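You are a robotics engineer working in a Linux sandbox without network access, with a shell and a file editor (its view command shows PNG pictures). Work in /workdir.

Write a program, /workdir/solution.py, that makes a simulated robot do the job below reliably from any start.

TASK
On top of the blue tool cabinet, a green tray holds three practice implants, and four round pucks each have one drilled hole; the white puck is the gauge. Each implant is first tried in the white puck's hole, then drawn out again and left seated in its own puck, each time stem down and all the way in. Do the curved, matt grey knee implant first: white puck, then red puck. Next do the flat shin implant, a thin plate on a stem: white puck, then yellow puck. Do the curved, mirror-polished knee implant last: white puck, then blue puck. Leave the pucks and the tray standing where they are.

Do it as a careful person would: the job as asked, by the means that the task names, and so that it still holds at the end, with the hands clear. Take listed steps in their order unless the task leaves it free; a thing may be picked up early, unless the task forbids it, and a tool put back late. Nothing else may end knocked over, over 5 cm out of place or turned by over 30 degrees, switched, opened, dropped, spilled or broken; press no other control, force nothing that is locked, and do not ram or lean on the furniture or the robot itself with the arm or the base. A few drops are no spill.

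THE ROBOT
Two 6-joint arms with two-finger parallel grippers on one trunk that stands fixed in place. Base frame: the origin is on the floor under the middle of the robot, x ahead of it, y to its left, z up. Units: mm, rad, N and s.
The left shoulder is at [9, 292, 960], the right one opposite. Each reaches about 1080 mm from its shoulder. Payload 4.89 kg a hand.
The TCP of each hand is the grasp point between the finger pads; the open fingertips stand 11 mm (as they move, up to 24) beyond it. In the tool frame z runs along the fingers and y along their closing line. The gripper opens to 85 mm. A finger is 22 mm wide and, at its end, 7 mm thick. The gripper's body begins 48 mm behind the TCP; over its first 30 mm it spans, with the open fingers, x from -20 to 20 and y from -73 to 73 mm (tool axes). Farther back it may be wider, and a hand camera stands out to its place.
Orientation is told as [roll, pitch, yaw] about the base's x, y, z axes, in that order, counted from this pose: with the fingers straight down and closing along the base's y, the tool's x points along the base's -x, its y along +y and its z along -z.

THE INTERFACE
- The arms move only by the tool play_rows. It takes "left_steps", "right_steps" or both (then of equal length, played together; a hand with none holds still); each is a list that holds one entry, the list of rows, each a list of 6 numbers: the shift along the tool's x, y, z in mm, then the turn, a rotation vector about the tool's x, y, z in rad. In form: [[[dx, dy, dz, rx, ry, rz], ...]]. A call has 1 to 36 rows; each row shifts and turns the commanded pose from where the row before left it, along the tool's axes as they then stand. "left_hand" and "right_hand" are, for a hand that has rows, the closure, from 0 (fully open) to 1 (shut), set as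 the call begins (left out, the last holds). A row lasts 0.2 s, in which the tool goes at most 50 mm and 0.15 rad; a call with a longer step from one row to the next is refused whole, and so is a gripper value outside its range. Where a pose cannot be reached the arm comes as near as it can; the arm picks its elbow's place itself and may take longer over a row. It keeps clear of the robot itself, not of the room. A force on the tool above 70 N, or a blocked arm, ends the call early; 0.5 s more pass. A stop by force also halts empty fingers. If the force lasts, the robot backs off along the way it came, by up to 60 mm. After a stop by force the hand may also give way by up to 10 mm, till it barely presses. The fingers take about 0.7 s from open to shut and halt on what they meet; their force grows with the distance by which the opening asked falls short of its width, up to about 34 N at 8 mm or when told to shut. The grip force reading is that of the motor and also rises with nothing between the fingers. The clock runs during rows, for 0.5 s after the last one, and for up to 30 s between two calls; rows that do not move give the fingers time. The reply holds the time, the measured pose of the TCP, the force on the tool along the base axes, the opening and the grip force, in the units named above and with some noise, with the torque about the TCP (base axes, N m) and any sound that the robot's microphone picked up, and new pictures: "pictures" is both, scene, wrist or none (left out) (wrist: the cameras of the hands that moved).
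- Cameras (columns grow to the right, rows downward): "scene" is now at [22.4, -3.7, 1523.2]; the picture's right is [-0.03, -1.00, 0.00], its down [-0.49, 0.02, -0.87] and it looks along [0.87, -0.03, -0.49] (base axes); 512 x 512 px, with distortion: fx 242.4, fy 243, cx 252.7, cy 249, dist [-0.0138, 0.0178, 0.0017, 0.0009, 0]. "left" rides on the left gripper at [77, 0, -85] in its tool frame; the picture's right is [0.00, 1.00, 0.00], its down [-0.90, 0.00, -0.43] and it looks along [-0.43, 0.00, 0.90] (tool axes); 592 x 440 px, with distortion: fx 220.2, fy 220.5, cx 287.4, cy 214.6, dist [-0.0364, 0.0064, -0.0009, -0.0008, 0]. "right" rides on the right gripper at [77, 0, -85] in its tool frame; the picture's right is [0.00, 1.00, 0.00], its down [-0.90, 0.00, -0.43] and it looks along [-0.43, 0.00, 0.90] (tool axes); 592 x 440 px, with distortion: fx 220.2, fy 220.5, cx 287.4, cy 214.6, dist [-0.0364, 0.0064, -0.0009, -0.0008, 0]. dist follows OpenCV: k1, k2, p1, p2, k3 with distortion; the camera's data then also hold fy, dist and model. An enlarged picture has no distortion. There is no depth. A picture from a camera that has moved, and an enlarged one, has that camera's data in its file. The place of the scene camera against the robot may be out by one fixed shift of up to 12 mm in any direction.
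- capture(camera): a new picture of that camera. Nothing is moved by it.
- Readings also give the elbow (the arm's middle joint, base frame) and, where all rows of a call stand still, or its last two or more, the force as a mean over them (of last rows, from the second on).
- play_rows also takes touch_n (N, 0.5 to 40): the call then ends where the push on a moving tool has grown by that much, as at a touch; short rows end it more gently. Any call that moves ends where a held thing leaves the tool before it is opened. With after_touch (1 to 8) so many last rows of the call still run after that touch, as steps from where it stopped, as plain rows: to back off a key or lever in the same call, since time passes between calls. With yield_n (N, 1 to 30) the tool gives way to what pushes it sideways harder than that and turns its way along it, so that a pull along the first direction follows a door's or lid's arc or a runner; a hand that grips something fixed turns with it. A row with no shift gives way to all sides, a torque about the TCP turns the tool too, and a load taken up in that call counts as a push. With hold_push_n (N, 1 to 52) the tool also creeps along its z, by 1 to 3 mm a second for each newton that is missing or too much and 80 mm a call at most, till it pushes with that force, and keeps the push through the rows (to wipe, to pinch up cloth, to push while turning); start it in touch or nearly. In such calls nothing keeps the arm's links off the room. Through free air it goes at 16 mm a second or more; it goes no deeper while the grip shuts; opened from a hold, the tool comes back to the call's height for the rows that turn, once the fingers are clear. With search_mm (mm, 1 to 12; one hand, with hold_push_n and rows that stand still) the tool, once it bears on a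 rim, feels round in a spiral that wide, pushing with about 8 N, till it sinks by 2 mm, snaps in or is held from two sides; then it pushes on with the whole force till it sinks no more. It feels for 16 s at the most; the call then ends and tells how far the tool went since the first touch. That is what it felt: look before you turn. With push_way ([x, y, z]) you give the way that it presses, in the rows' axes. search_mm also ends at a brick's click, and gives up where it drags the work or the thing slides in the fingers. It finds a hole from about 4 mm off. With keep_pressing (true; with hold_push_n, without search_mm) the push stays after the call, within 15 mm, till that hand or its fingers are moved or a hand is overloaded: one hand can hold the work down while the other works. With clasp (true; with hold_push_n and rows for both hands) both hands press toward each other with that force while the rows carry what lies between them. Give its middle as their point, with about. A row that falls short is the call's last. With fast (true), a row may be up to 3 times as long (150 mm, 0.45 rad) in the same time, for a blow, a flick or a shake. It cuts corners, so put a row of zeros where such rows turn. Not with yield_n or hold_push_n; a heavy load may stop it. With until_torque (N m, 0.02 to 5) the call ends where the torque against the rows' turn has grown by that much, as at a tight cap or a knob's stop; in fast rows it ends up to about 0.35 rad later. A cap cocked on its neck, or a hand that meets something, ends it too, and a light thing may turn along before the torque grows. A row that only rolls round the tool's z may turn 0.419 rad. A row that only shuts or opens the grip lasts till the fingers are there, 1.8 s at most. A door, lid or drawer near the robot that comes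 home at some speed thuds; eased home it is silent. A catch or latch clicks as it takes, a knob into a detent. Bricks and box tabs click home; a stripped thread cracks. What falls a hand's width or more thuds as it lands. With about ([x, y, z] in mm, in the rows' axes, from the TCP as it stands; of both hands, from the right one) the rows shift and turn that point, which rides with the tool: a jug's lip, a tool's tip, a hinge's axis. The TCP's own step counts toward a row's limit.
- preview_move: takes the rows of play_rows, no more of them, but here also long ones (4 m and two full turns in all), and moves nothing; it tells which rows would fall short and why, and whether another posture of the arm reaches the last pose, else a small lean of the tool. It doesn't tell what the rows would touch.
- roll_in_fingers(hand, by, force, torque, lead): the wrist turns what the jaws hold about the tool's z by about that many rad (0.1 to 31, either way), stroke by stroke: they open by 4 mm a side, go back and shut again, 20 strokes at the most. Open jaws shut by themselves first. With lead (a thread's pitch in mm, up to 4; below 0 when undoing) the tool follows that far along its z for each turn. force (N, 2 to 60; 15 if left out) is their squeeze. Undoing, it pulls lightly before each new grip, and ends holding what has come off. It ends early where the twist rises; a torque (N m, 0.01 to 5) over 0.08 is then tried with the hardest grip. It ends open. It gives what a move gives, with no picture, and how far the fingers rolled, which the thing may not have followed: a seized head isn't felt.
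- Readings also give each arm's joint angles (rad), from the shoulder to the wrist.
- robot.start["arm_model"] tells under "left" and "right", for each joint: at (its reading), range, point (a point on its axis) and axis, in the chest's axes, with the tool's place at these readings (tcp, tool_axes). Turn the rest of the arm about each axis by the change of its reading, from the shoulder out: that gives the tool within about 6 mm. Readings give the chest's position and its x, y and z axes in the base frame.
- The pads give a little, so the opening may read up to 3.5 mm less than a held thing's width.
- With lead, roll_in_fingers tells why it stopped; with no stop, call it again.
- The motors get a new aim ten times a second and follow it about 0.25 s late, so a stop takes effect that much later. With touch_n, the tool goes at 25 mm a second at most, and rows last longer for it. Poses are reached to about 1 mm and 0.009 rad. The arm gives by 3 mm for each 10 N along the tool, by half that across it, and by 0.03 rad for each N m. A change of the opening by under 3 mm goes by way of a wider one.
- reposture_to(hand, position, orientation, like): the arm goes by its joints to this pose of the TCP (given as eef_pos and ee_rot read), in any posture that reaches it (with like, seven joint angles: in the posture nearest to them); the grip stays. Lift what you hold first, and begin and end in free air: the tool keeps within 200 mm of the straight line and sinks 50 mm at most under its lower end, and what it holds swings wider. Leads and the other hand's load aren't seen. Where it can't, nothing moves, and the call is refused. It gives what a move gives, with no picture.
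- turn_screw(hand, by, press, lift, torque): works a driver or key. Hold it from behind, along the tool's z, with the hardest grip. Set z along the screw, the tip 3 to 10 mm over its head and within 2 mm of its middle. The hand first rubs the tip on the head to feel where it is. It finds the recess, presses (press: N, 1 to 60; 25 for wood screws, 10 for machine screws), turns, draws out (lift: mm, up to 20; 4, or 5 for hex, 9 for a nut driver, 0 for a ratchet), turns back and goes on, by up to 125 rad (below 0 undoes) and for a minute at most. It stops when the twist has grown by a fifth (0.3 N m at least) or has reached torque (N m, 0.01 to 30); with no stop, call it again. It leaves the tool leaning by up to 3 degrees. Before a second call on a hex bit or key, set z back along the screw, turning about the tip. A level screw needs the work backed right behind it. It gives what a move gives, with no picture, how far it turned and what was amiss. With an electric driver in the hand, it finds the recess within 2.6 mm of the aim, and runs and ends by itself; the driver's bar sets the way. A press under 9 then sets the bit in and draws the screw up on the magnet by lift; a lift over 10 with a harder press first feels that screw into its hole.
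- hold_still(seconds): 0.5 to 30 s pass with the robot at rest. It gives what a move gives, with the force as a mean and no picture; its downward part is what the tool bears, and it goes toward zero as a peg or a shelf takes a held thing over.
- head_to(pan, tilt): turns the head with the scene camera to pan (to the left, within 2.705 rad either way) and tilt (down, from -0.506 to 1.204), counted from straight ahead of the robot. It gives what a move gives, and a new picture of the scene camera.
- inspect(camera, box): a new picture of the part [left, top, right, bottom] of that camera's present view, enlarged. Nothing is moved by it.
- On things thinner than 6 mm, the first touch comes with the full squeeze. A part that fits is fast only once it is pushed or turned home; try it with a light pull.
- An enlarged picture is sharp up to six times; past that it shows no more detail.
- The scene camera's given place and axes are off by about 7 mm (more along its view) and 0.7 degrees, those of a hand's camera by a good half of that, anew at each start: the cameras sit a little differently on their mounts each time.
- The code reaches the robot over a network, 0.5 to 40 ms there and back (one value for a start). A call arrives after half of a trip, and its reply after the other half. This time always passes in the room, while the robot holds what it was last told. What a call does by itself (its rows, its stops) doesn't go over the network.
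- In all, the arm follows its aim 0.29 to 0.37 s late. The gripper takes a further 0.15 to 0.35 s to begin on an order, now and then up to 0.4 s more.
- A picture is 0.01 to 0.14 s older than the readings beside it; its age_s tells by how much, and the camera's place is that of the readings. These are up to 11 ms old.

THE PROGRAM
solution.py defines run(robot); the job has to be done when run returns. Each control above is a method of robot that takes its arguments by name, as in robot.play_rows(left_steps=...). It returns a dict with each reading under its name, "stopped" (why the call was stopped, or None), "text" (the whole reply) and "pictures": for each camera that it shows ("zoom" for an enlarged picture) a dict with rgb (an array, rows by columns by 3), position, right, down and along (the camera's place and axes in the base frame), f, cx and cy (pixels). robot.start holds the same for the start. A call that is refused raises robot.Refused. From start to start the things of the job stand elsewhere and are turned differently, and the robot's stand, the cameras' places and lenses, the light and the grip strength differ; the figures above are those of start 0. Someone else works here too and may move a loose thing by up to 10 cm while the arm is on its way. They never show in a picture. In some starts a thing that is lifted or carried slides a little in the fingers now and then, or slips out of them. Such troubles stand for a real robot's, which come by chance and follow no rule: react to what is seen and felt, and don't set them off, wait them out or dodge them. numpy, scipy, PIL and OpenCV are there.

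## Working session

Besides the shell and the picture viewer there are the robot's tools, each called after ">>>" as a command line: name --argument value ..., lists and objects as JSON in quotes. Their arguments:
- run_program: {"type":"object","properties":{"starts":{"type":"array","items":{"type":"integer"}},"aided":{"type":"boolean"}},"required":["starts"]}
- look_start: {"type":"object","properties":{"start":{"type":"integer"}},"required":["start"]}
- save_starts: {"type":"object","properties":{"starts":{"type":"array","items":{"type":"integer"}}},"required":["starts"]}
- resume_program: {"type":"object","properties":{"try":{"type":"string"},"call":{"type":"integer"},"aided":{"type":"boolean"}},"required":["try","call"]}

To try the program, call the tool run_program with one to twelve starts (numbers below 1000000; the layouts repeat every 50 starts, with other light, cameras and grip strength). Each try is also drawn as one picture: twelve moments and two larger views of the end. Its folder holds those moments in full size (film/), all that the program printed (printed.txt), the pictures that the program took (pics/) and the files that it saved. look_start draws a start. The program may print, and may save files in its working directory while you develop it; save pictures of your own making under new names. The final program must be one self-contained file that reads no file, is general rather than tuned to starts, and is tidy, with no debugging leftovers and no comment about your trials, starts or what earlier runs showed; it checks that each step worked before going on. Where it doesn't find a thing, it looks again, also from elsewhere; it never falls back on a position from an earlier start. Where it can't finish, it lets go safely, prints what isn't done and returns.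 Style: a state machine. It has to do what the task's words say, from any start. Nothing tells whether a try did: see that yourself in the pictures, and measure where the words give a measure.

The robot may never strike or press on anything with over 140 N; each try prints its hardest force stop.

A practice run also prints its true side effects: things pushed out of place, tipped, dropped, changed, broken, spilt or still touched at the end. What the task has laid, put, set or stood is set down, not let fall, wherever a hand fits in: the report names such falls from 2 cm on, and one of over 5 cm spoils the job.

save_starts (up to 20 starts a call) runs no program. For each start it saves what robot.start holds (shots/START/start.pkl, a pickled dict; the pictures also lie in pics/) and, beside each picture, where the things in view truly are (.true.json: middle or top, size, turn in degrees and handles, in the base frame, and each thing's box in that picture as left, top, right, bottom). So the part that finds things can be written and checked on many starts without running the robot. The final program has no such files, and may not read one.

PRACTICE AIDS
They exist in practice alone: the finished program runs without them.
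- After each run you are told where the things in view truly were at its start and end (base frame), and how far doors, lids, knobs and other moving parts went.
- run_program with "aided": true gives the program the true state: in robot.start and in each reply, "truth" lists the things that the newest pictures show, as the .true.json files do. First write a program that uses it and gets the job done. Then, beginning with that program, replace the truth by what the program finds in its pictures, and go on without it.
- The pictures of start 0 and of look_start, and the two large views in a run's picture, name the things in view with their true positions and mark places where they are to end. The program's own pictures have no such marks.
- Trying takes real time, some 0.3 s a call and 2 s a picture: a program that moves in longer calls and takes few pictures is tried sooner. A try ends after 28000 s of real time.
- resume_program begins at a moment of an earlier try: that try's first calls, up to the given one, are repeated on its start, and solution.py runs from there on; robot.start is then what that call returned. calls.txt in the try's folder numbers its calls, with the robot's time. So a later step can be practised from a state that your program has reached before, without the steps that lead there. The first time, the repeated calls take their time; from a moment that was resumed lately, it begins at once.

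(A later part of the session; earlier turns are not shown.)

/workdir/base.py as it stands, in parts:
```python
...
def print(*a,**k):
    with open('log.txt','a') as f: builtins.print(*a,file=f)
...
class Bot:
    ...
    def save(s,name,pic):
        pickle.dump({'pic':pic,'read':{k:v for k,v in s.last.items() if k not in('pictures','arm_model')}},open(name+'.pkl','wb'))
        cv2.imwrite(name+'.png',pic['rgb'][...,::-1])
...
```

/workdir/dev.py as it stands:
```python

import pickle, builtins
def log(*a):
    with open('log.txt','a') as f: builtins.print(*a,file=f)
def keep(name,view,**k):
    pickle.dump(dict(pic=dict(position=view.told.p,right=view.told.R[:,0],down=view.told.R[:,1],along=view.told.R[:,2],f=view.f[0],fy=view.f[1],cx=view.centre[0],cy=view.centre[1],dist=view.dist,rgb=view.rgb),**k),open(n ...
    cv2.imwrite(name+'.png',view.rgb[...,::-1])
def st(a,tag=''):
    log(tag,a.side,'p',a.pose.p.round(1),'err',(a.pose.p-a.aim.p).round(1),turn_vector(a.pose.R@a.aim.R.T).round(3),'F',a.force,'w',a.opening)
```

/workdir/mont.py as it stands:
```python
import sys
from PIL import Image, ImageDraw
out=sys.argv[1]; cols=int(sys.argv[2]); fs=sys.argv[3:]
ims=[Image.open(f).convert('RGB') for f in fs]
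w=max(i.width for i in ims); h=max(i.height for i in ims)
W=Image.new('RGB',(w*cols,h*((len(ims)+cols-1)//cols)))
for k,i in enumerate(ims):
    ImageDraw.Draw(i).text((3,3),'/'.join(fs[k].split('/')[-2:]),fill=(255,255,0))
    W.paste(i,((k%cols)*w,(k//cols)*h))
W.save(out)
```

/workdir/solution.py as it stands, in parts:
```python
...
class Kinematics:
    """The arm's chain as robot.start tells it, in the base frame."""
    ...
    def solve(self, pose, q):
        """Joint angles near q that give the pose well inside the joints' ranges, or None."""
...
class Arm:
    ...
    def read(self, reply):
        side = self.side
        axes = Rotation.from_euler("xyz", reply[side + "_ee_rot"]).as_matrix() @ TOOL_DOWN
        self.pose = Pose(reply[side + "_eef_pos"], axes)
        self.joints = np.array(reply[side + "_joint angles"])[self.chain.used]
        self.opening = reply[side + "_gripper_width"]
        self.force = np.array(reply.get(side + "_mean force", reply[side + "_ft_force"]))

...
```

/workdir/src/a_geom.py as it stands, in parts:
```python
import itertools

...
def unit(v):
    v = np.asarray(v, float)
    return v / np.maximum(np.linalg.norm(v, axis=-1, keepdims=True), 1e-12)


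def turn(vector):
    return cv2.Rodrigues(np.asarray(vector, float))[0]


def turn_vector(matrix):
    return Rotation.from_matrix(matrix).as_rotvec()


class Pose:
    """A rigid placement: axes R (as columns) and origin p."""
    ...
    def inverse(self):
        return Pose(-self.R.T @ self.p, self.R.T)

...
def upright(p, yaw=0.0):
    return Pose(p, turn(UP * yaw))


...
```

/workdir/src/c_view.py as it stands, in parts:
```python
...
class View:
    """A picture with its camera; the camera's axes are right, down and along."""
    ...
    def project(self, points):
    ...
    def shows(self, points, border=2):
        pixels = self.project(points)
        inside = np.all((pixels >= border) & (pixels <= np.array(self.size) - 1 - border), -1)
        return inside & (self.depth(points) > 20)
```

View /workdir/pics/a.png

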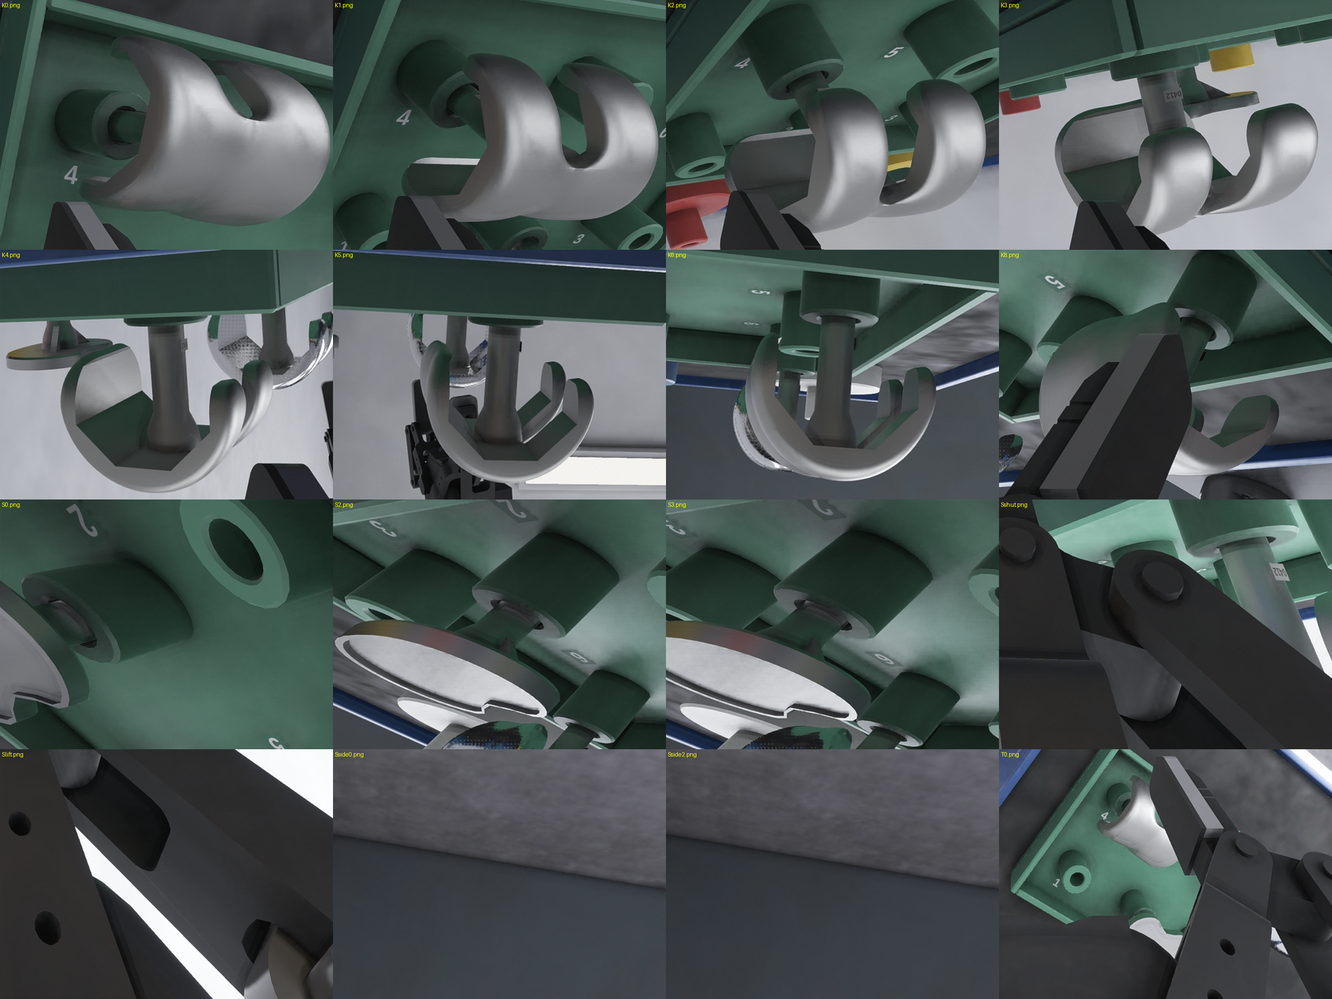

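```bash
cd /workdir/runs/009_start0; cat calls.txt | tail -22 | head -12 | cut -c1-200; python3 ../../mont.py ../../pics/a.png 4 K0.png K3.png K5.png K8.png S1.png S2.png Sopen.png Sshut.png Slift.png T1.png Hand0.png Hand2.png &&  python3 -c "
from PIL import Image
i=Image.open('../../pics/a.png'); i.resize((i.width*3//4,i.height*3//4),Image.LANCZOS).save('../../pics/a.png')"
```

```text
52 95.4 s play_rows
53 95.5 s inspect
54 99.7 s play_rows
55 99.7 s inspect
56 103.1 s play_rows
57 103.2 s inspect
58 105.6 s play_rows
59 105.6 s inspect
60 107.9 s play_rows
61 107.9 s inspect
62 111.9 s play_rows
63 116.0 s play_rows
```

View /workdir/pics/a.png

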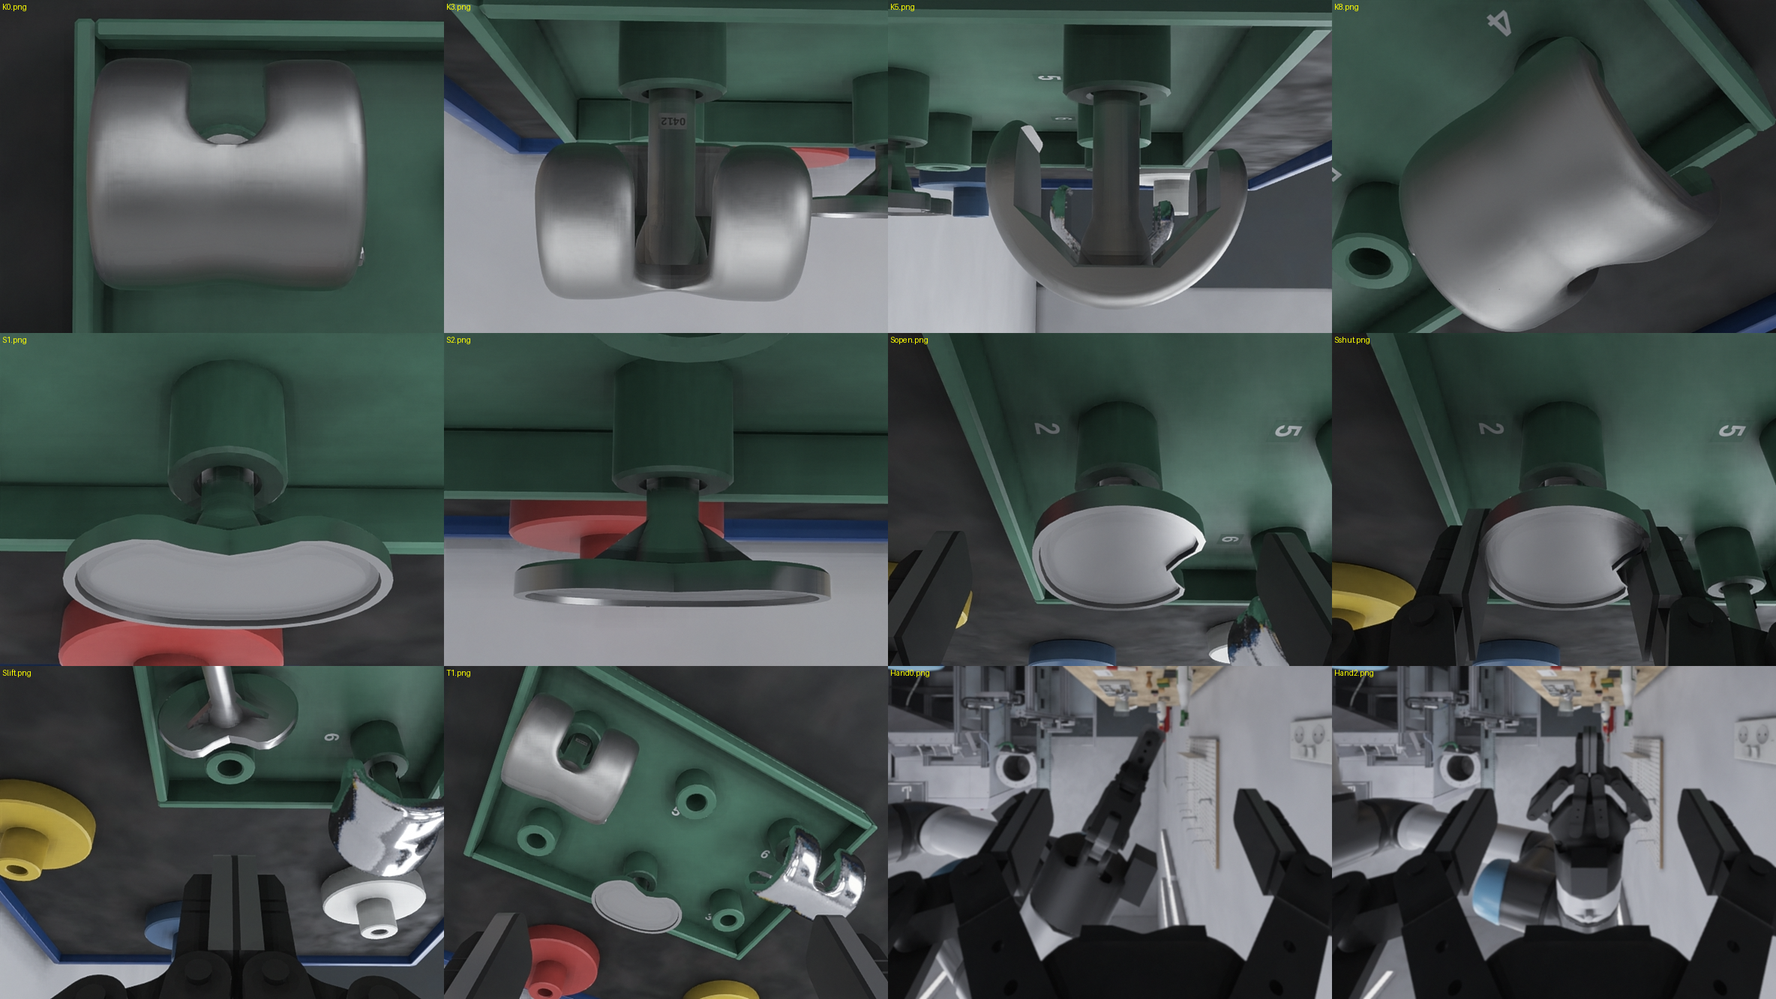

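```bash
cd /workdir
cat > src/d_solid.py <<'E'


# ---------------------------------------------------------------- shapes

class Solid:
    """A body made of tubes, each a grid of rings [along, round, xyz] that is closed at both ends."""

    def __init__(self, tubes, cell=0.5, spacing=2.0):
        edges, skin = [], []
        for tube in tubes:
            tube = np.concatenate([tube[:1] * 0 + tube[0].mean(0), tube, tube[:1] * 0 + tube[-1].mean(0)])
            beside = np.roll(tube, -1, 1)
            faces = np.cross(beside[1:] - tube[:-1], tube[1:] - beside[:-1])
            faces = unit(faces * np.sign(np.sum(faces * (tube[:-1] + beside[1:] - 2 * tube.mean((0, 1))))))
            for group in ((tube[1:-1], beside[1:-1], faces[:-1], faces[1:]),
                          (tube[:-1], tube[1:], faces, np.roll(faces, 1, 1))):
                edges.append(np.stack(group, 2).reshape(-1, 4, 3))
            skin.append(np.stack([tube[:-1], beside[:-1], tube[1:], beside[1:]], 2).reshape(-1, 4, 3))
        a, b, n1, n2 = np.concatenate(edges).transpose(1, 0, 2)
        length = np.linalg.norm(b - a, axis=1)
        count = np.ceil(length / spacing - 1e-6).astype(int) * (np.sum(n1 * n2, 1) < 0.99999)
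        which = np.repeat(np.arange(len(a)), count)
        share = (np.arange(len(which)) - np.repeat(np.cumsum(count) - count, count) + 0.5) / count[which]
        self.points = a[which] + (b - a)[which] * share[:, None]
        self.spans = (b - a)[which] / count[which, None]
        self.n1, self.n2 = n1[which], n2[which]
        self.sharp = np.sum(self.n1 * self.n2, 1) < 0.6
        self.fill(np.concatenate(skin), cell)

    def fill(self, quads, cell):
        self.cell, self.low = cell, quads.min((0, 1)) - 2 * cell
        self.high = quads.max((0, 1)) + 2 * cell
        self.middle, self.radius = (self.low + self.high) / 2, np.linalg.norm(self.high - self.low) / 2
        filled = np.zeros(np.ceil((self.high - self.low) / cell).astype(int) + 1, bool)
        sides = [np.maximum(np.linalg.norm(quads[:, k] - quads[:, 0], axis=1),
                            np.linalg.norm(quads[:, 3] - quads[:, 3 - k], axis=1)) for k in (1, 2)]
        counts = 2 ** np.ceil(np.log2(np.array(sides).T / (0.6 * cell) + 2)).astype(int)
        for nu, nv in np.unique(counts, axis=0):
            u, v = (w.ravel() for w in np.meshgrid(np.linspace(0, 1, nu), np.linspace(0, 1, nv)))
            blend = np.stack([(1 - u) * (1 - v), u * (1 - v), (1 - u) * v, u * v], 1)
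            dots = blend @ quads[np.all(counts == (nu, nv), 1)]
            filled[tuple(np.rint((dots.reshape(-1, 3) - self.low) / cell).astype(int).T)] = True
        self.filled = ndimage.binary_fill_holes(filled)

    def holds(self, points):
        index = np.rint((points - self.low) / self.cell).astype(int)
        index = np.clip(index, 0, np.array(self.filled.shape) - 1)
        return self.filled[index[..., 0], index[..., 1], index[..., 2]]

    def hides(self, points, eye):
        """Whether the body stands between the points and the eye (both in its own frame)."""
        way = unit(eye - points)
        with np.errstate(divide="ignore", invalid="ignore"):
            ends = np.stack([(self.low - points) / way, (self.high - points) / way])
        near = np.maximum(ends.min(0).max(1), 0)
        far = np.minimum(ends.max(0).min(1), np.linalg.norm(eye - points, axis=1))
        hidden, passes = np.zeros(len(points), bool), near < far
        if passes.any():
            along = np.linspace(near[passes], far[passes], 40).T
            hidden[passes] = self.holds(points[passes, None] + way[passes, None] * along[..., None]).any(1)
        return hidden

    def edges(self, eye, creases=True):
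        """Visible outline and crease samples: indices, directions across them, seen lengths, outline flags."""
        rays = unit(self.points - eye)
        s1, s2 = np.sum(self.n1 * rays, 1), np.sum(self.n2 * rays, 1)
        rim = s1 * s2 < 0
        index = np.flatnonzero(rim | (creases & self.sharp & (s1 < 0) & (s2 < 0)))
        across = np.cross(self.spans[index], rays[index])
        length, outward, rim = np.linalg.norm(across, axis=1), unit(self.n1[index] + self.n2[index]), rim[index]
        across = unit(across * np.sign(np.sum(across * outward, 1) + 1e-9)[:, None])
        beside = self.points[index] + np.where(rim[:, None], across, outward) * 2.2 * self.cell
        seen = ~self.hides(beside, eye) & (length > 0.15)
        seen &= ~(rim & self.holds(beside + rays[index] * 4 * self.cell))
        return index[seen], across[seen], length[seen], rim[seen]


def lathe(profile, at=(0, 0), sides=32):
    angle = np.arange(sides) * 2 * np.pi / sides
    return np.array([np.c_[at[0] + r * np.cos(angle), at[1] + r * np.sin(angle), np.full(sides, z)] for r, z in profile])


def prism(outline, levels):
    return np.array([np.c_[outline, np.full(len(outline), z)] for z in levels])


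def block(low, high):
    corners = [(low[0], low[1]), (high[0], low[1]), (high[0], high[1]), (low[0], high[1])]
    return prism(np.array(corners, float), (low[2], high[2]))
E
cat >> src/c_view.py <<'E'

    @functools.cached_property
    def tones(self):
        return cv2.GaussianBlur(np.log(self.rgb.astype(np.float32) + 30), (0, 0), 0.8)

    def sample(self, image, pixels):
        flat = np.ascontiguousarray(pixels, np.float32).reshape(len(pixels), -1, 2)
        values = cv2.remap(image, flat, None, cv2.INTER_LINEAR, borderMode=cv2.BORDER_REPLICATE)
        return values.reshape(pixels.shape[:-1] + image.shape[2:])

    def contrast(self, points, across, offsets):
        """How strong an edge is at each offset (mm) across each point, and the pixels per mm there."""
        pixels = self.project(points)
        step = self.project(points + across) - pixels
        normal = unit(step)
        line = pixels[:, None] + step[:, None] * offsets[None, :, None]
        change = 0
        for side in (-1.5, 0, 1.5):
            beside = line + side * (normal[:, ::-1] * (1, -1))[:, None]
            change = change + self.sample(self.tones, beside + normal[:, None]) - self.sample(self.tones, beside - normal[:, None])
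        return np.linalg.norm(change, axis=-1) / 3, np.linalg.norm(step, axis=1)

    def nearest_edges(self, points, across, reach):
        """The offset (mm) of the likeliest edge within reach of each point, and a weight for it."""
        offsets = np.linspace(-2, 2, 41) * reach
        strength, _ = self.contrast(points, across, offsets)
        peak = (strength[:, 1:-1] >= strength[:, :-2]) & (strength[:, 1:-1] > strength[:, 2:])
        merit = peak * np.sqrt(strength[:, 1:-1]) * np.exp(-0.5 * (offsets[1:-1] / reach) ** 2)
        row, best = np.arange(len(points)), merit.argmax(1) + 1
        before, top, after = (strength[row, best + k] for k in (-1, 0, 1))
        shift = np.clip(0.5 * (before - after) / np.minimum(before - 2 * top + after, -1e-9), -1, 1)
        return offsets[best] + shift * (offsets[1] - offsets[0]), peak.any(1) * top ** 2 / (top ** 2 + 0.1 ** 2)
E
sed -i 's/^import itertools/import functools\nimport itertools/' src/a_geom.py
cat > tl.py <<'E'
import glob,pickle,time,json,sys
for f in sorted(glob.glob('/workdir/src/*.py')): exec(compile(open(f).read(),f,'exec'))
def load(p,err=None):
    d=pickle.load(open(p+'.pkl','rb')); v=View(d['pic'],err); v.extra=d; return v
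def loadpic(p,err=None):
    d=json.load(open(p+'.json')); d['rgb']=cv2.imread(p+'.png')[...,::-1].copy(); return View(d,err)
def draw(v,items,scale=1):
    im=cv2.resize(v.rgb,None,fx=scale,fy=scale,interpolation=cv2.INTER_CUBIC)
    for s,pose in items:
        i,k,l,rim=s.edges(pose.inverse()(v.pose.p))
        for (x,y),r in zip((v.project(pose(s.points[i]))+.5)*scale-.5,rim):
            if abs(x)<5000 and abs(y)<5000: cv2.circle(im,(int(x*16),int(y*16)),14,(255,0,0) if r else (0,120,255),-1,cv2.LINE_AA,4)
    return im
def sheet(ims,cols,name='/workdir/pics/a.png',scale=1):
    h=max(i.shape[0] for i in ims); w=max(i.shape[1] for i in ims); W=np.zeros((h*((len(ims)+cols-1)//cols),w*cols,3),np.uint8)
    for k,i in enumerate(ims): W[k//cols*h:k//cols*h+i.shape[0],k%cols*w:k%cols*w+i.shape[1]]=i
    if scale!=1: W=cv2.resize(W,None,fx=scale,fy=scale,interpolation=cv2.INTER_AREA)
    cv2.imwrite(name,W[...,::-1])
np.set_printoptions(precision=2,suppress=True,linewidth=160)
E
cat > t_cal.py <<'E'
from tl import *
import os
D='runs/009_start0/'
def puck(p): 
    R,h,r,H,q,c=p
    return [lathe([(R-c,0),(R,c),(R,h-c),(R-c,h),(r,h),(r,H-c),(r-c,H),(q+1,H),(q,H-1),(q,20)],sides=48)]
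def flatpts(mk,p,S):  # points of same topology: nearest-vertex interpolation
    return np.concatenate([t.reshape(-1,3) for t in mk(p)])
from scipy.spatial import cKDTree
par=np.array([46,16,16,46,7,.8]); pos=np.array([589,188,960.])
err={'L':Pose(),'R':Pose()}
V=[(h,load(D+f'{h}w{i}')) for h in 'LR' for i in range(6) if os.path.exists(D+f'{h}w{i}.pkl')]
for it,reach in enumerate([5,4,3,2,1.5,1,.7,.5,.4,.3,.3,.3]):
    t=time.time(); S=Solid(puck(par),cell=0.5); t=time.time()-t
    v0=flatpts(puck,par,S); tree=cKDTree(v0); dv=np.stack([(flatpts(puck,par+1e-3*e,S)-v0)/1e-3 for e in np.eye(len(par))],-1)
    A=[];B=[];W=[]
    for h,v in V:
        v.pose=v.told@err[h]; P=Pose(pos)
        i,k,l,rim=S.edges(P.inverse()(v.pose.p)); X=P(S.points[i]); ok=v.shows(X); i,k,l,X=i[ok],k[ok],l[ok],X[ok]
        r,w=v.nearest_edges(X,k,reach)
        J=np.zeros((len(X),15+len(par))); J[:,:3]=k
        kc=k@v.pose.R; Xc=v.pose.inverse()(X); o=3 if h=='L' else 9
        J[:,o:o+3]=-kc; J[:,o+3:o+6]=-np.cross(Xc,kc)/200
        if it>4: J[:,15:]=np.einsum('ij,ijk->ik',k,dv[tree.query(S.points[i])[1]])
        A.append(J);B.append(r);W.append(w*l)
    A,B,W=map(np.concatenate,(A,B,W)); x=np.zeros(A.shape[1])
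    for _ in range(6):
        w=W/(1+((B-A@x)/(reach*.6))**2); x=np.linalg.solve(A.T@(A*w[:,None])+.05*np.eye(len(x)),A.T@(w*B))
    pos+=x[:3]; par+=x[15:]
    for h,o in (('L',3),('R',9)): err[h]=err[h]@Pose(x[o:o+3],turn(x[o+3:o+6]/200))
    print(it,round(t,2),pos,par,np.median(np.abs(B-A@x)).round(3),[(e.p,np.degrees(turn_vector(e.R))) for e in err.values()] if it%4==3 else '')
pickle.dump({h:(e.p,e.R) for h,e in err.items()},open('err0.pkl','wb'))
sheet([draw(v,[(S,Pose(pos))]) for h,v in V[:2]+V[5:9]],3)
E
python3 t_cal.py
```

```text
0 0.42 [588.81 187.2  961.87] [46.  16.  16.  46.   7.   0.8] 0.489 
1 0.34 [588.72 187.12 962.13] [46.  16.  16.  46.   7.   0.8] 0.379 
2 0.33 [588.73 187.11 962.23] [46.  16.  16.  46.   7.   0.8] 0.353 
3 0.39 [588.76 187.1  962.32] [46.  16.  16.  46.   7.   0.8] 0.332 [(array([-0.18,  3.05, -4.66]), array([1.72, 0.15, 0.19])), (array([-2.61,  1.46,  2.14]), array([ 0.85,  0.43, -0.43]))]
4 0.37 [588.77 187.08 962.45] [46.  16.  16.  46.   7.   0.8] 0.305 
5 0.4 [588.75 187.06 960.98] [46.43 19.16 16.01 46.07  6.91  1.06] 0.149 
6 0.39 [588.73 187.04 960.86] [46.31 19.54 15.96 45.97  6.92  1.16] 0.126 
7 0.4 [588.73 187.04 960.85] [46.26 19.55 15.97 45.96  6.92  1.18] 0.125 [(array([-0.52, -1.42, -7.29]), array([0.56, 0.22, 0.11])), (array([-2.66, -3.48, -0.33]), array([-0.46,  0.42, -0.38]))]
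8 0.23 [588.73 187.03 960.84] [46.24 19.56 15.97 45.95  6.92  1.18] 0.12 
9 0.33 [588.73 187.03 960.83] [46.19 19.57 15.97 45.94  6.91  1.2 ] 0.117 
10 0.21 [588.73 187.03 960.84] [46.17 19.57 15.96 45.93  6.91  1.21] 0.116 
11 0.26 [588.73 187.02 960.84] [46.15 19.57 15.96 45.92  6.91  1.21] 0.116 [(array([-0.51, -1.39, -6.76]), array([0.57, 0.22, 0.13])), (array([-2.79, -3.35,  0.23]), array([-0.43,  0.45, -0.38]))]
```

View /workdir/pics/a.png

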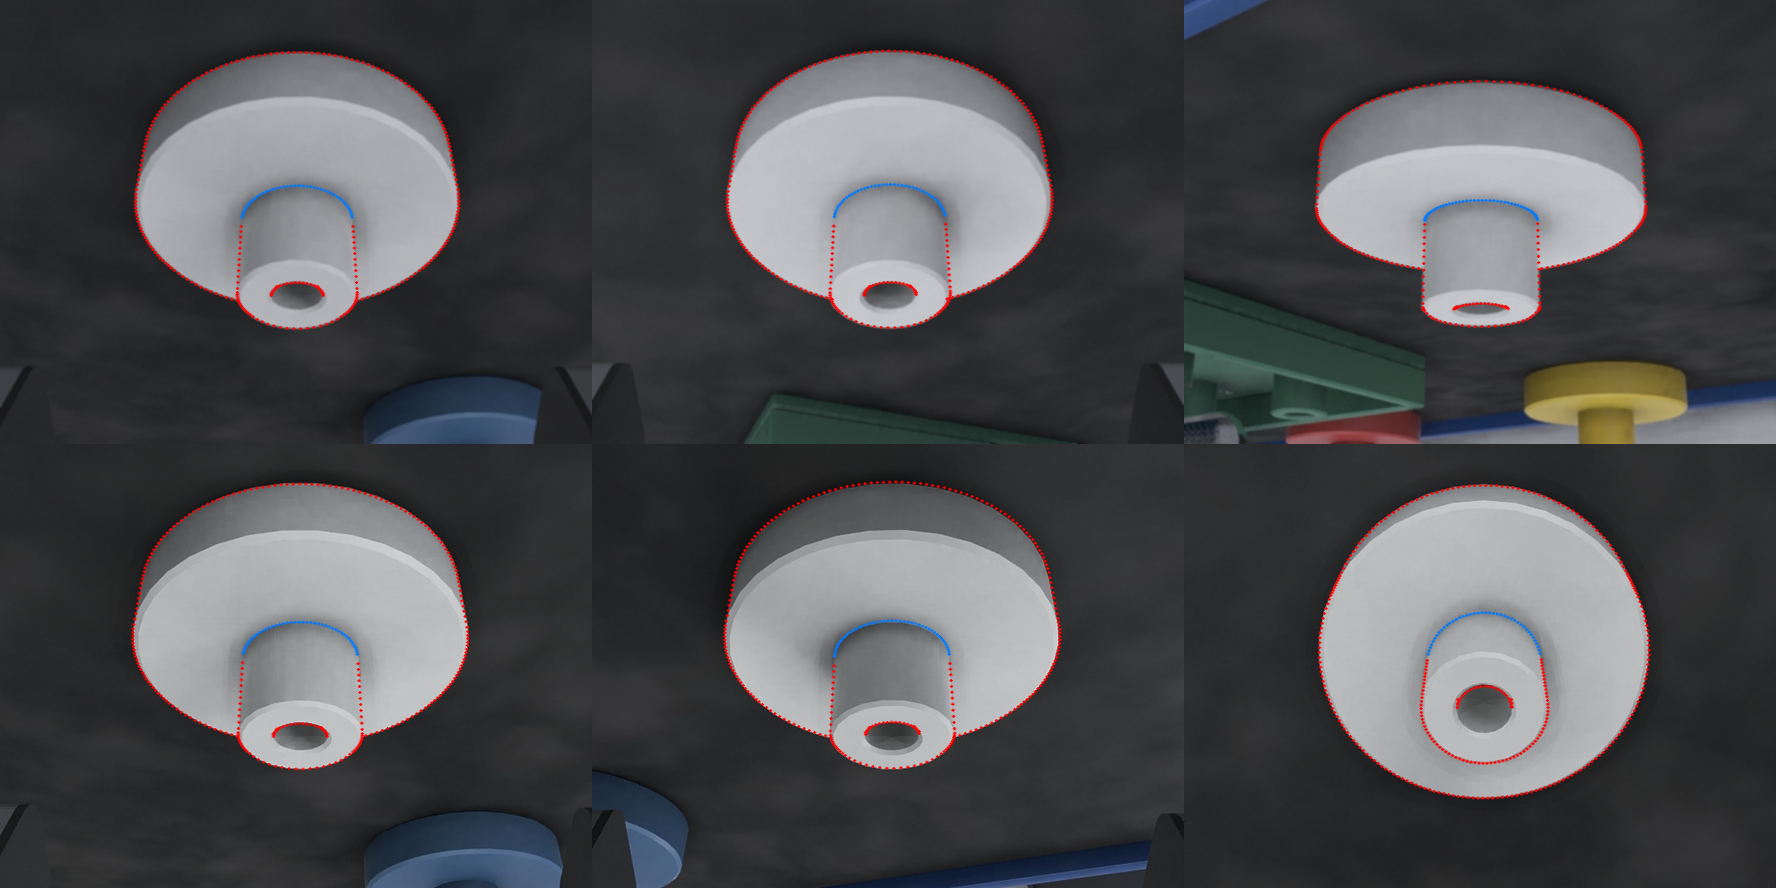

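```bash
cd /workdir; cat > t_cal2.py <<'E'
from tl import *
import os
D='runs/009_start0/'
def puck(p): 
    R,h,r,H,q,c,c2=p
    return [lathe([(R-c,0),(R,c),(R,h-c),(R-c,h),(r,h),(r,H-c2),(r-c2,H),(q+1,H),(q,H-1),(q,20)],sides=48)]
def flatpts(mk,p): return np.concatenate([t.reshape(-1,3) for t in mk(p)])
from scipy.spatial import cKDTree
out={}
for h in 'LR':
  par=np.array([46,20,16,46,7,1.5,1.]); pos=np.array([589,188,960.]); err=Pose()
  V=[load(D+f'{h}w{i}') for i in range(6) if os.path.exists(D+f'{h}w{i}.pkl')]
  for it,reach in enumerate([5,4,3,2,1.5,1,.7,.5,.4,.3,.3,.3,.3,.3]):
    if it==0 or it>5: S=Solid(puck(par),cell=0.5)
    v0=flatpts(puck,par); tree=cKDTree(v0); dv=np.stack([(flatpts(puck,par+1e-3*e)-v0)/1e-3 for e in np.eye(len(par))],-1)
    A=[];B=[];W=[];I=[]
    for n,v in enumerate(V):
        v.pose=v.told@err; P=Pose(pos)
        i,k,l,rim=S.edges(P.inverse()(v.pose.p),False); X=P(S.points[i]); ok=v.shows(X); i,k,l,X=i[ok],k[ok],l[ok],X[ok]
        r,w=v.nearest_edges(X,k,reach)
        J=np.zeros((len(X),9+len(par))); J[:,:3]=k
        kc=k@v.pose.R; Xc=v.pose.inverse()(X); o=3
        J[:,o:o+3]=-kc; J[:,o+3:o+6]=-np.cross(Xc,kc)/200
        if it>4: J[:,9:]=np.einsum('ij,ijk->ik',k,dv[tree.query(S.points[i])[1]])
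        A.append(J);B.append(r);W.append(w*l);I.append(np.full(len(r),n))
    A,B,W,I=map(np.concatenate,(A,B,W,I)); x=np.zeros(A.shape[1])
    for _ in range(6):
        w=W/(1+((B-A@x)/(reach*.6))**2); x=np.linalg.solve(A.T@(A*w[:,None])+.02*np.eye(len(x)),A.T@(w*B))
    pos+=x[:3]; par+=x[9:]
    err=err@Pose(x[o:o+3],turn(x[o+3:o+6]/200))
  print(h,pos,par,np.median(np.abs(B-A@x)).round(3),err.p,np.degrees(turn_vector(err.R)))
  for n in range(len(V)):
    m=I==n; a=A[m][:,:2]; print('   view',n,np.linalg.solve(a.T@(a*w[m,None]),a.T@(w*B)[m]),np.median(np.abs(B[m])).round(3))
  out[h]=(err.p,err.R)
pickle.dump(out,open('err0.pkl','wb'))
E
python3 t_cal2.py
```

```text
L [588.78 186.91 960.56] [46.14 19.91 15.9  46.    6.78  1.45  0.82] 0.086 [-0.72 -1.24 -6.56] [0.6  0.26 0.05]
   view 0 [-0.03  0.  ] 0.043
   view 1 [-0.13 -0.06] 0.124
   view 2 [0.04 0.17] 0.133
   view 3 [ 0.03 -0.08] 0.11
   view 4 [ 0.03 -0.01] 0.07
   view 5 [ 0.02 -0.05] 0.055
R [588.58 187.68 960.54] [46.03 18.99 15.93 45.25  6.8   0.97  0.84] 0.06 [-2.38 -3.27  1.27] [-0.28  0.49 -0.38]
   view 0 [ 0.02 -0.  ] 0.049
   view 1 [-0.    0.01] 0.056
   view 2 [-0. -0.] 0.059
   view 3 [-0.01 -0.01] 0.079
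```

```bash
cd /workdir; cat > t_ortho.py <<'E'
from tl import *
D='runs/009_start0/'; err=Pose(*pickle.load(open('err0.pkl','rb'))['R'])
def ortho(name,O,ax,ay,rx,ry,s=9):
    v=load(D+name,err); X,Y=np.meshgrid(np.arange(rx[0],rx[1],1/s),np.arange(ry[1],ry[0],-1/s))
    P=np.array(O,float)+X[...,None]*np.array(ax)+Y[...,None]*np.array(ay)
    im=np.clip(v.sample(v.rgb,v.project(P))*1.3,0,255).astype(np.uint8).copy()
    for g in range(-100,100,10):
        for h in range(-100,100,10):
            cv2.drawMarker(im,(int((g-rx[0])*s),int((ry[1]-h)*s)),(255,255,0),cv2.MARKER_CROSS,7)
        cv2.putText(im,str(g),(int((g-rx[0])*s),12),0,.4,(255,60,60)); cv2.putText(im,str(g),(0,int((ry[1]-g)*s)),0,.4,(255,60,60))
    return im
O=np.array([638.7,-185.3,968.5]); S=np.array([724.7,-100.3,968.5])
sheet([ortho('K5',O+[0,-30,0],[1,0,0],[0,0,1],(-35,35),(22,84)),ortho('K3',O+[-22,0,0],[0,1,0],[0,0,1],(-35,35),(22,84)),ortho('K0',O+[0,0,70],[0,1,0],[1,0,0],(-35,35),(-31,31)),
 ortho('S1',S+[0,0,52],[0,1,0],[1,0,0],(-38,38),(-31,31),8.2),ortho('S2',S,[0,1,0],[0,0,1],(-38,38),(0,62),8.2),ortho('S3',S,[1,0,0],[0,0,1],(-38,38),(0,62),8.2)],3)
E
python3 t_ortho.py
```

```text
(no output)
```

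View /workdir/pics/a.png

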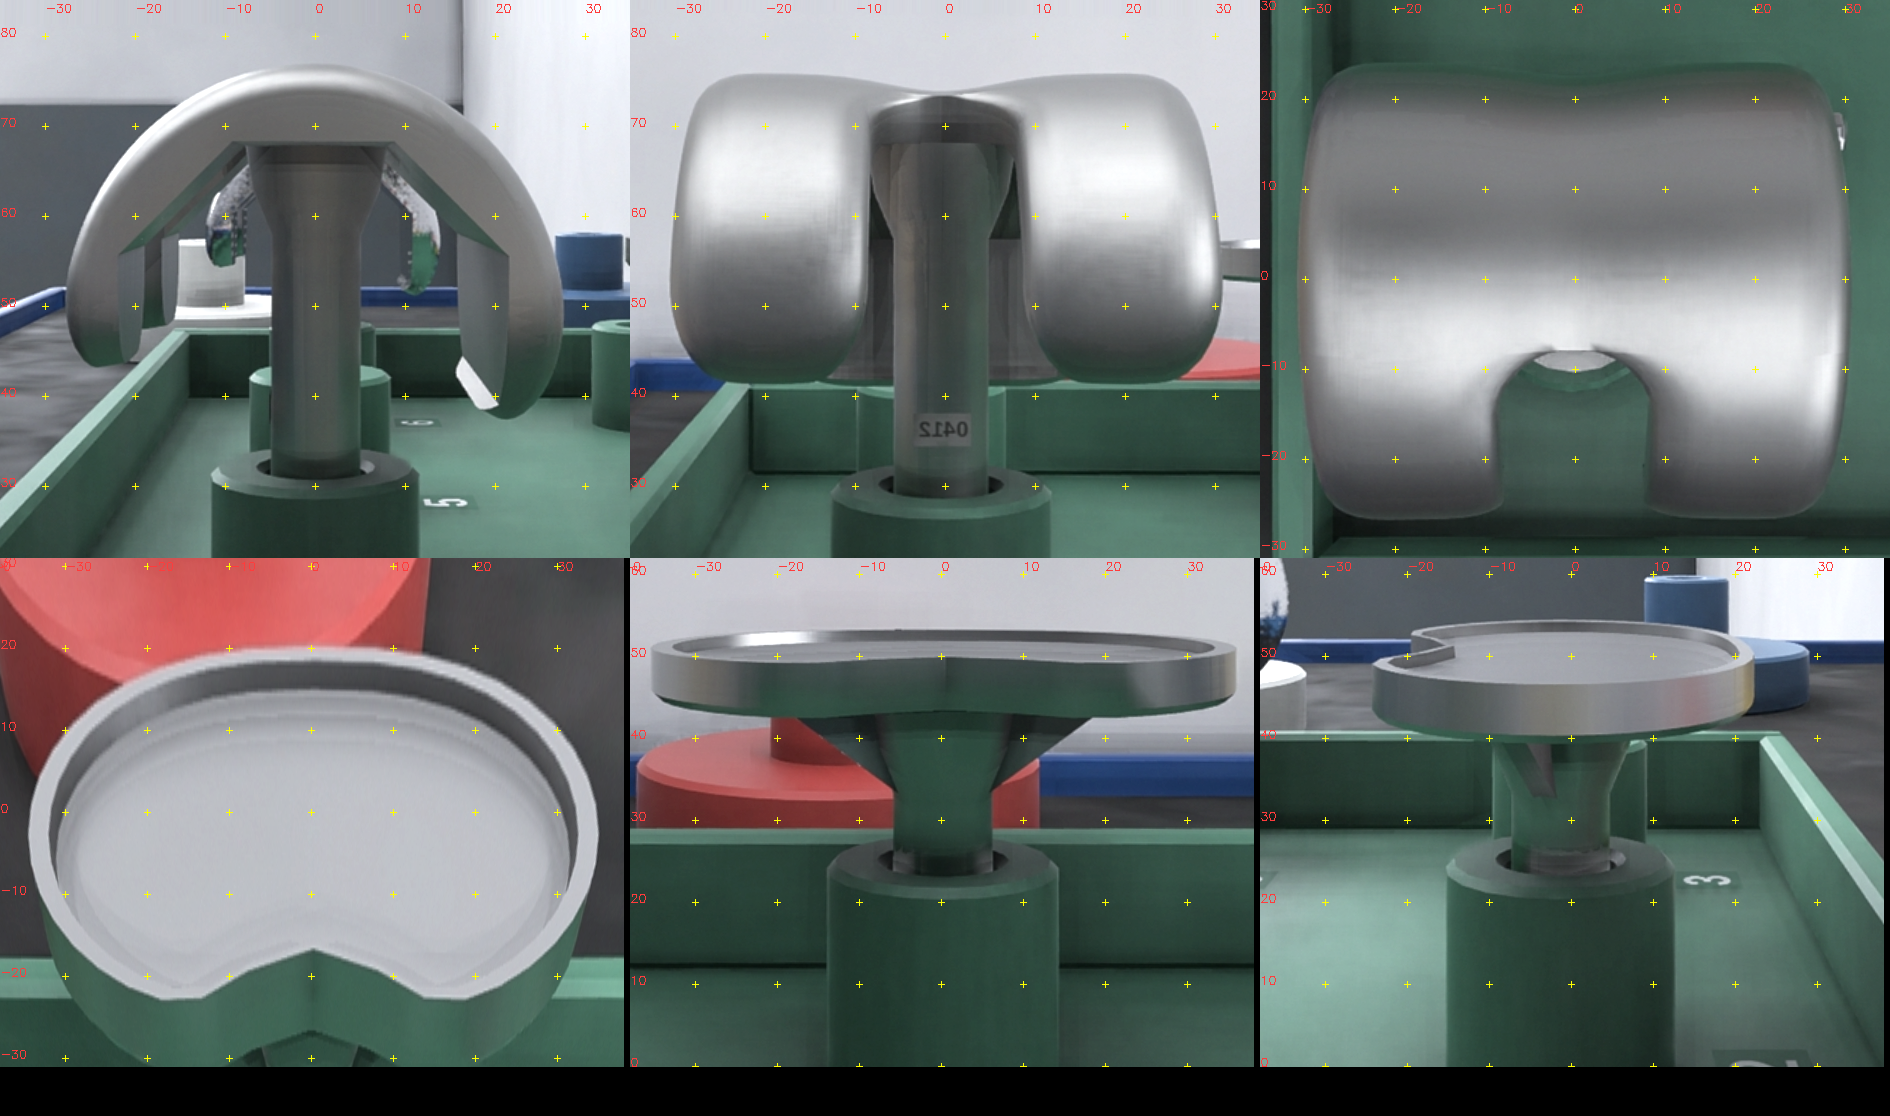

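```bash
cd /workdir; cat > t_model.py <<'E'
from tl import *
import os
from scipy.spatial import cKDTree
D='runs/009_start0/'
def stem(zc,rc,zt,top): return lathe([(5,0),(6,1),(6,zc),(rc,zt),(rc,top)],sides=24)
def knee(p):
    R,zc,a0,a1,W,ry,rr,groove,sig,nw,na,rc,taper,rc2,ny,nr,zcone,rcone,zin,xin,din=p
    a0,a1,na=np.radians([a0,a1,na])
    e=np.array([0,.4,1.3,3,5.5,9])/28
    a=np.r_[a0+e,np.radians([-74,-66,-58,-50,-42]),na-np.array([6,3.6,1.8,.6,0])/28,np.radians(np.linspace(-9,90,12)),a1-e[::-1]]
    t=np.linspace(0,np.pi/2,5); tubes=[]
    for side in (1,-1):
        rings=[]
        for k in a:
            end=min(k-a0,a1-k)*28; r0=rc if k<0 else rc2
            corner=r0*(1-np.sqrt(max(0,1-(1-min(end/9,1))**2)))
            depth=np.clip((na-k)*28/9,0,1); open_=np.sqrt(1-(1-depth)**2)
            yi=nw*open_+(corner if k<0 else 0); yo=W-corner
            rin=min((zin-zc)/max(np.cos(k),.1),xin/max(abs(np.sin(k)),.1),din/max(np.cos(abs(k)-np.pi/4),.1))
            scale=min(1,(yo-yi)/(ry+ny+2))
            y=np.r_[yo-ry*scale*(1-np.cos(t)),np.linspace(yo-ry*scale,yi+ny*open_*scale+.5,7)[1:-1],yi+(ny*open_*scale+.5)*(1-np.cos(t[::-1]))]
            drop=np.r_[rr*(1-np.sin(t)),np.zeros(5),nr*open_*(1-np.sin(t[::-1]))]
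            r=R-groove*np.exp(-(y/sig)**2)-drop-taper*(1-min(end/6,1))**2
            y=np.r_[yi,yo,y]; r=np.r_[rin,rin,np.maximum(r,rin+.3)]
            rings.append(np.c_[r*np.sin(k),side*y,zc+r*np.cos(k)])
        tubes.append(np.array(rings))
    return tubes+[stem(zcone,rcone,66.5,69)]
def shin(p):
    ax,ay,cx,apex,slope,z0,z1,rim,zf,zc,rc,fy,fz,fa,ex=p
    t=np.linspace(0,2*np.pi,48,endpoint=False)
    y=ay*np.sign(np.sin(t))*np.abs(np.sin(t))**ex; x=cx+ax*np.sign(np.cos(t))*np.abs(np.cos(t))**ex; x=np.maximum(x,apex-slope*np.abs(y))
    o=np.c_[x,y]; tg=unit(np.roll(o,-1,0)-np.roll(o,1,0)); inner=o+rim*np.c_[-tg[:,1],tg[:,0]]
    plate=np.concatenate([prism(o,(z0,z1)),prism(inner,(z1,zf))])
    fins=[upright((0,0,0),s*(np.pi/2+fa))(np.concatenate([block((3,-1.3,fz),(6,1.3,fz))[:1],block((3,-1.3,z0),(fy,1.3,z0))[:1]])) for s in (1,-1)]
    return [plate,stem(zc,rc,44,46)]+fins
def tray(p):
    X,Y,H,w,fl,r,q,sx,sy,top=p
    def rect(a,b,z): return block((-a,-b,z),(a,b,z))[0]
    return [np.array([rect(X,Y,0),rect(X,Y,H),rect(X-w,Y-w,H),rect(X-w,Y-w,fl)])]+[lathe([(r,fl-1),(r,top-.8),(r-.8,top),(q+1,top),(q,top-1),(q,fl)],(i*sx,j*sy),24) for i in (-1,1) for j in (-1,0,1)]
def puck(p): return [lathe([(44.6,0),(46,1.4),(46,18.6),(44.6,20),(16,20),(16,45.1),(15.1,46),(7.9,46),(6.9,45),(6.9,20)],sides=48)]
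def flat(mk,p): return np.concatenate([t.reshape(-1,3) for t in mk(p)])
O={'puck':[puck,np.zeros(0),np.array([588.6,187.7,960]),['Rw0','Rw1','Rw3','Rw5'],.5],
 'knee':[knee,np.array([28.5,49.5,-103,117,30,6,3.5,2.5,10,9.2,-17,6,2,7,5,2,58,9,68.5,22,20.]),np.array([638.7,-185.3,968]),[f'K{i}' for i in range(12) if os.path.exists(D+f'K{i}.pkl')],.5],
 'shin':[shin,np.array([22,35,-.5,-15.5,.42,45.5,52,2.3,49.5,33,9,22,33,.25,1.]),np.array([724.3,-100.2,968]),['S1','S2','S3','S4','Sopen'],.5],
 'tray':[tray,np.array([87.5,130,30,5,8,14,7.2,43,85,34]),np.array([681.3,-100.2,960]),['T1','K1','K2','K6','K7','S1','S4','Sopen'],1.]}
err=Pose(*pickle.load(open('err0.pkl','rb'))['R']); VV={}
P0={n:o[1].copy() for n,o in O.items()}; S={}
for it,reach in enumerate([2,1.5,1.5,1.2,1,1,.8,.7,.6,.5,.4,.4,.4,.4]):
    n=6+sum(3+len(o[1]) for o in O.values()); A=[];B=[];W=[]; c=6; prior=np.full(n,.02); cols={}; G=[]
    for name,(mk,par,pos,views,cell) in O.items():
        if len(par) or it==0: S[name]=Solid(mk(par),cell=cell)
    for name,(mk,par,pos,views,cell) in O.items():
        s=S[name]; v0=flat(mk,par); tree=cKDTree(v0); cols[name]=c
        dv=np.stack([(flat(mk,par+1e-3*e)-v0)/1e-3 for e in np.eye(len(par))],-1) if len(par) else np.zeros((len(v0),3,0))
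        prior[c+3:c+3+len(par)]=(3 if it>1 else 1e6)*np.maximum(np.abs(dv).max((0,1)),.2)**2 if len(par) else 0
        for vn in views:
            v=VV.setdefault(vn,None) or load(D+vn); VV[vn]=v; v.pose=v.told@err
            i,k,l,rim=s.edges(v.pose.p-pos,name!='puck'); X=s.points[i]+pos; ok=v.shows(X)
            for m,o2 in O.items():
                if m!=name: ok&=~S[m].hides(X-o2[2],v.pose.p-o2[2])
            i,k,l,X=i[ok],k[ok],l[ok],X[ok]
            r,w=v.nearest_edges(X,k,reach); J=np.zeros((len(X),n)); J[:,c:c+3]=k
            kc=k@v.pose.R; J[:,:3]=-kc; J[:,3:6]=-np.cross(v.pose.inverse()(X),kc)/200
            dd,ii=tree.query(s.points[i],2); ww=1/(dd+1e-3); ww/=ww.sum(1,keepdims=True)
            J[:,c+3:c+3+len(par)]=np.einsum('ij,ijk->ik',k,(dv[ii]*ww[...,None,None]).sum(1))
            A.append(J);B.append(r);W.append(w*l);G+=[name]*len(r)
        c+=3+len(par)
    A,B,W=map(np.concatenate,(A,B,W)); x=np.zeros(n); G=np.array(G)
    for _ in range(6):
        w=W/(1+((B-A@x)/(reach*.6))**2); x=np.linalg.solve(A.T@(A*w[:,None])+np.diag(prior),A.T@(w*B))
    err=err@Pose(x[:3],turn(x[3:6]/200))
    for name,o in O.items(): c=cols[name]; o[2]=o[2]+x[c:c+3]; o[1]=o[1]+x[c+3:c+3+len(o[1])]
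print(err.p,np.degrees(turn_vector(err.R)))
for name,o in O.items(): print(name,o[2],o[1],np.median(np.abs(B-A@x)[G==name]).round(3))
pickle.dump({'R':(err.p,err.R),'L':pickle.load(open('err0.pkl','rb'))['L']},open('err1.pkl','wb'))
sheet([draw(VV[k],[(S[m],Pose(O[m][2])) for m in ms]) for k,ms in [('K0',['knee']),('K2',['knee']),('K4',['knee']),('K8',['knee']),('S4',['shin']),('T1',['tray','shin'])]],3)
E
time python3 t_model.py
```

```text
[-2.13 -3.07  0.87] [-0.29  0.48 -0.42]
puck [588.58 187.85 960.19] [] 0.113
knee [ 638.13 -185.18  968.3 ] [  28.75   49.01 -103.92  117.02   29.87    6.72    2.62    2.03    9.5     8.71  -14.68    6.66    1.45    8.49    5.73    1.63   56.38    9.52   68.51
   21.81   20.33] 0.125
shin [723.05 -99.97 969.27] [ 22.91  34.74   0.06 -12.9    0.49  45.24  50.83  -0.26  48.86  33.35   8.73  21.06  33.72   0.28   0.9 ] 0.162
tray [ 680.51 -100.23  960.8 ] [ 87.52 130.13  25.95   5.79   7.69  13.86   6.58  42.58  84.87  33.08] 0.164
real	0m26.730s
user	0m29.858s
sys	0m1.416s
```

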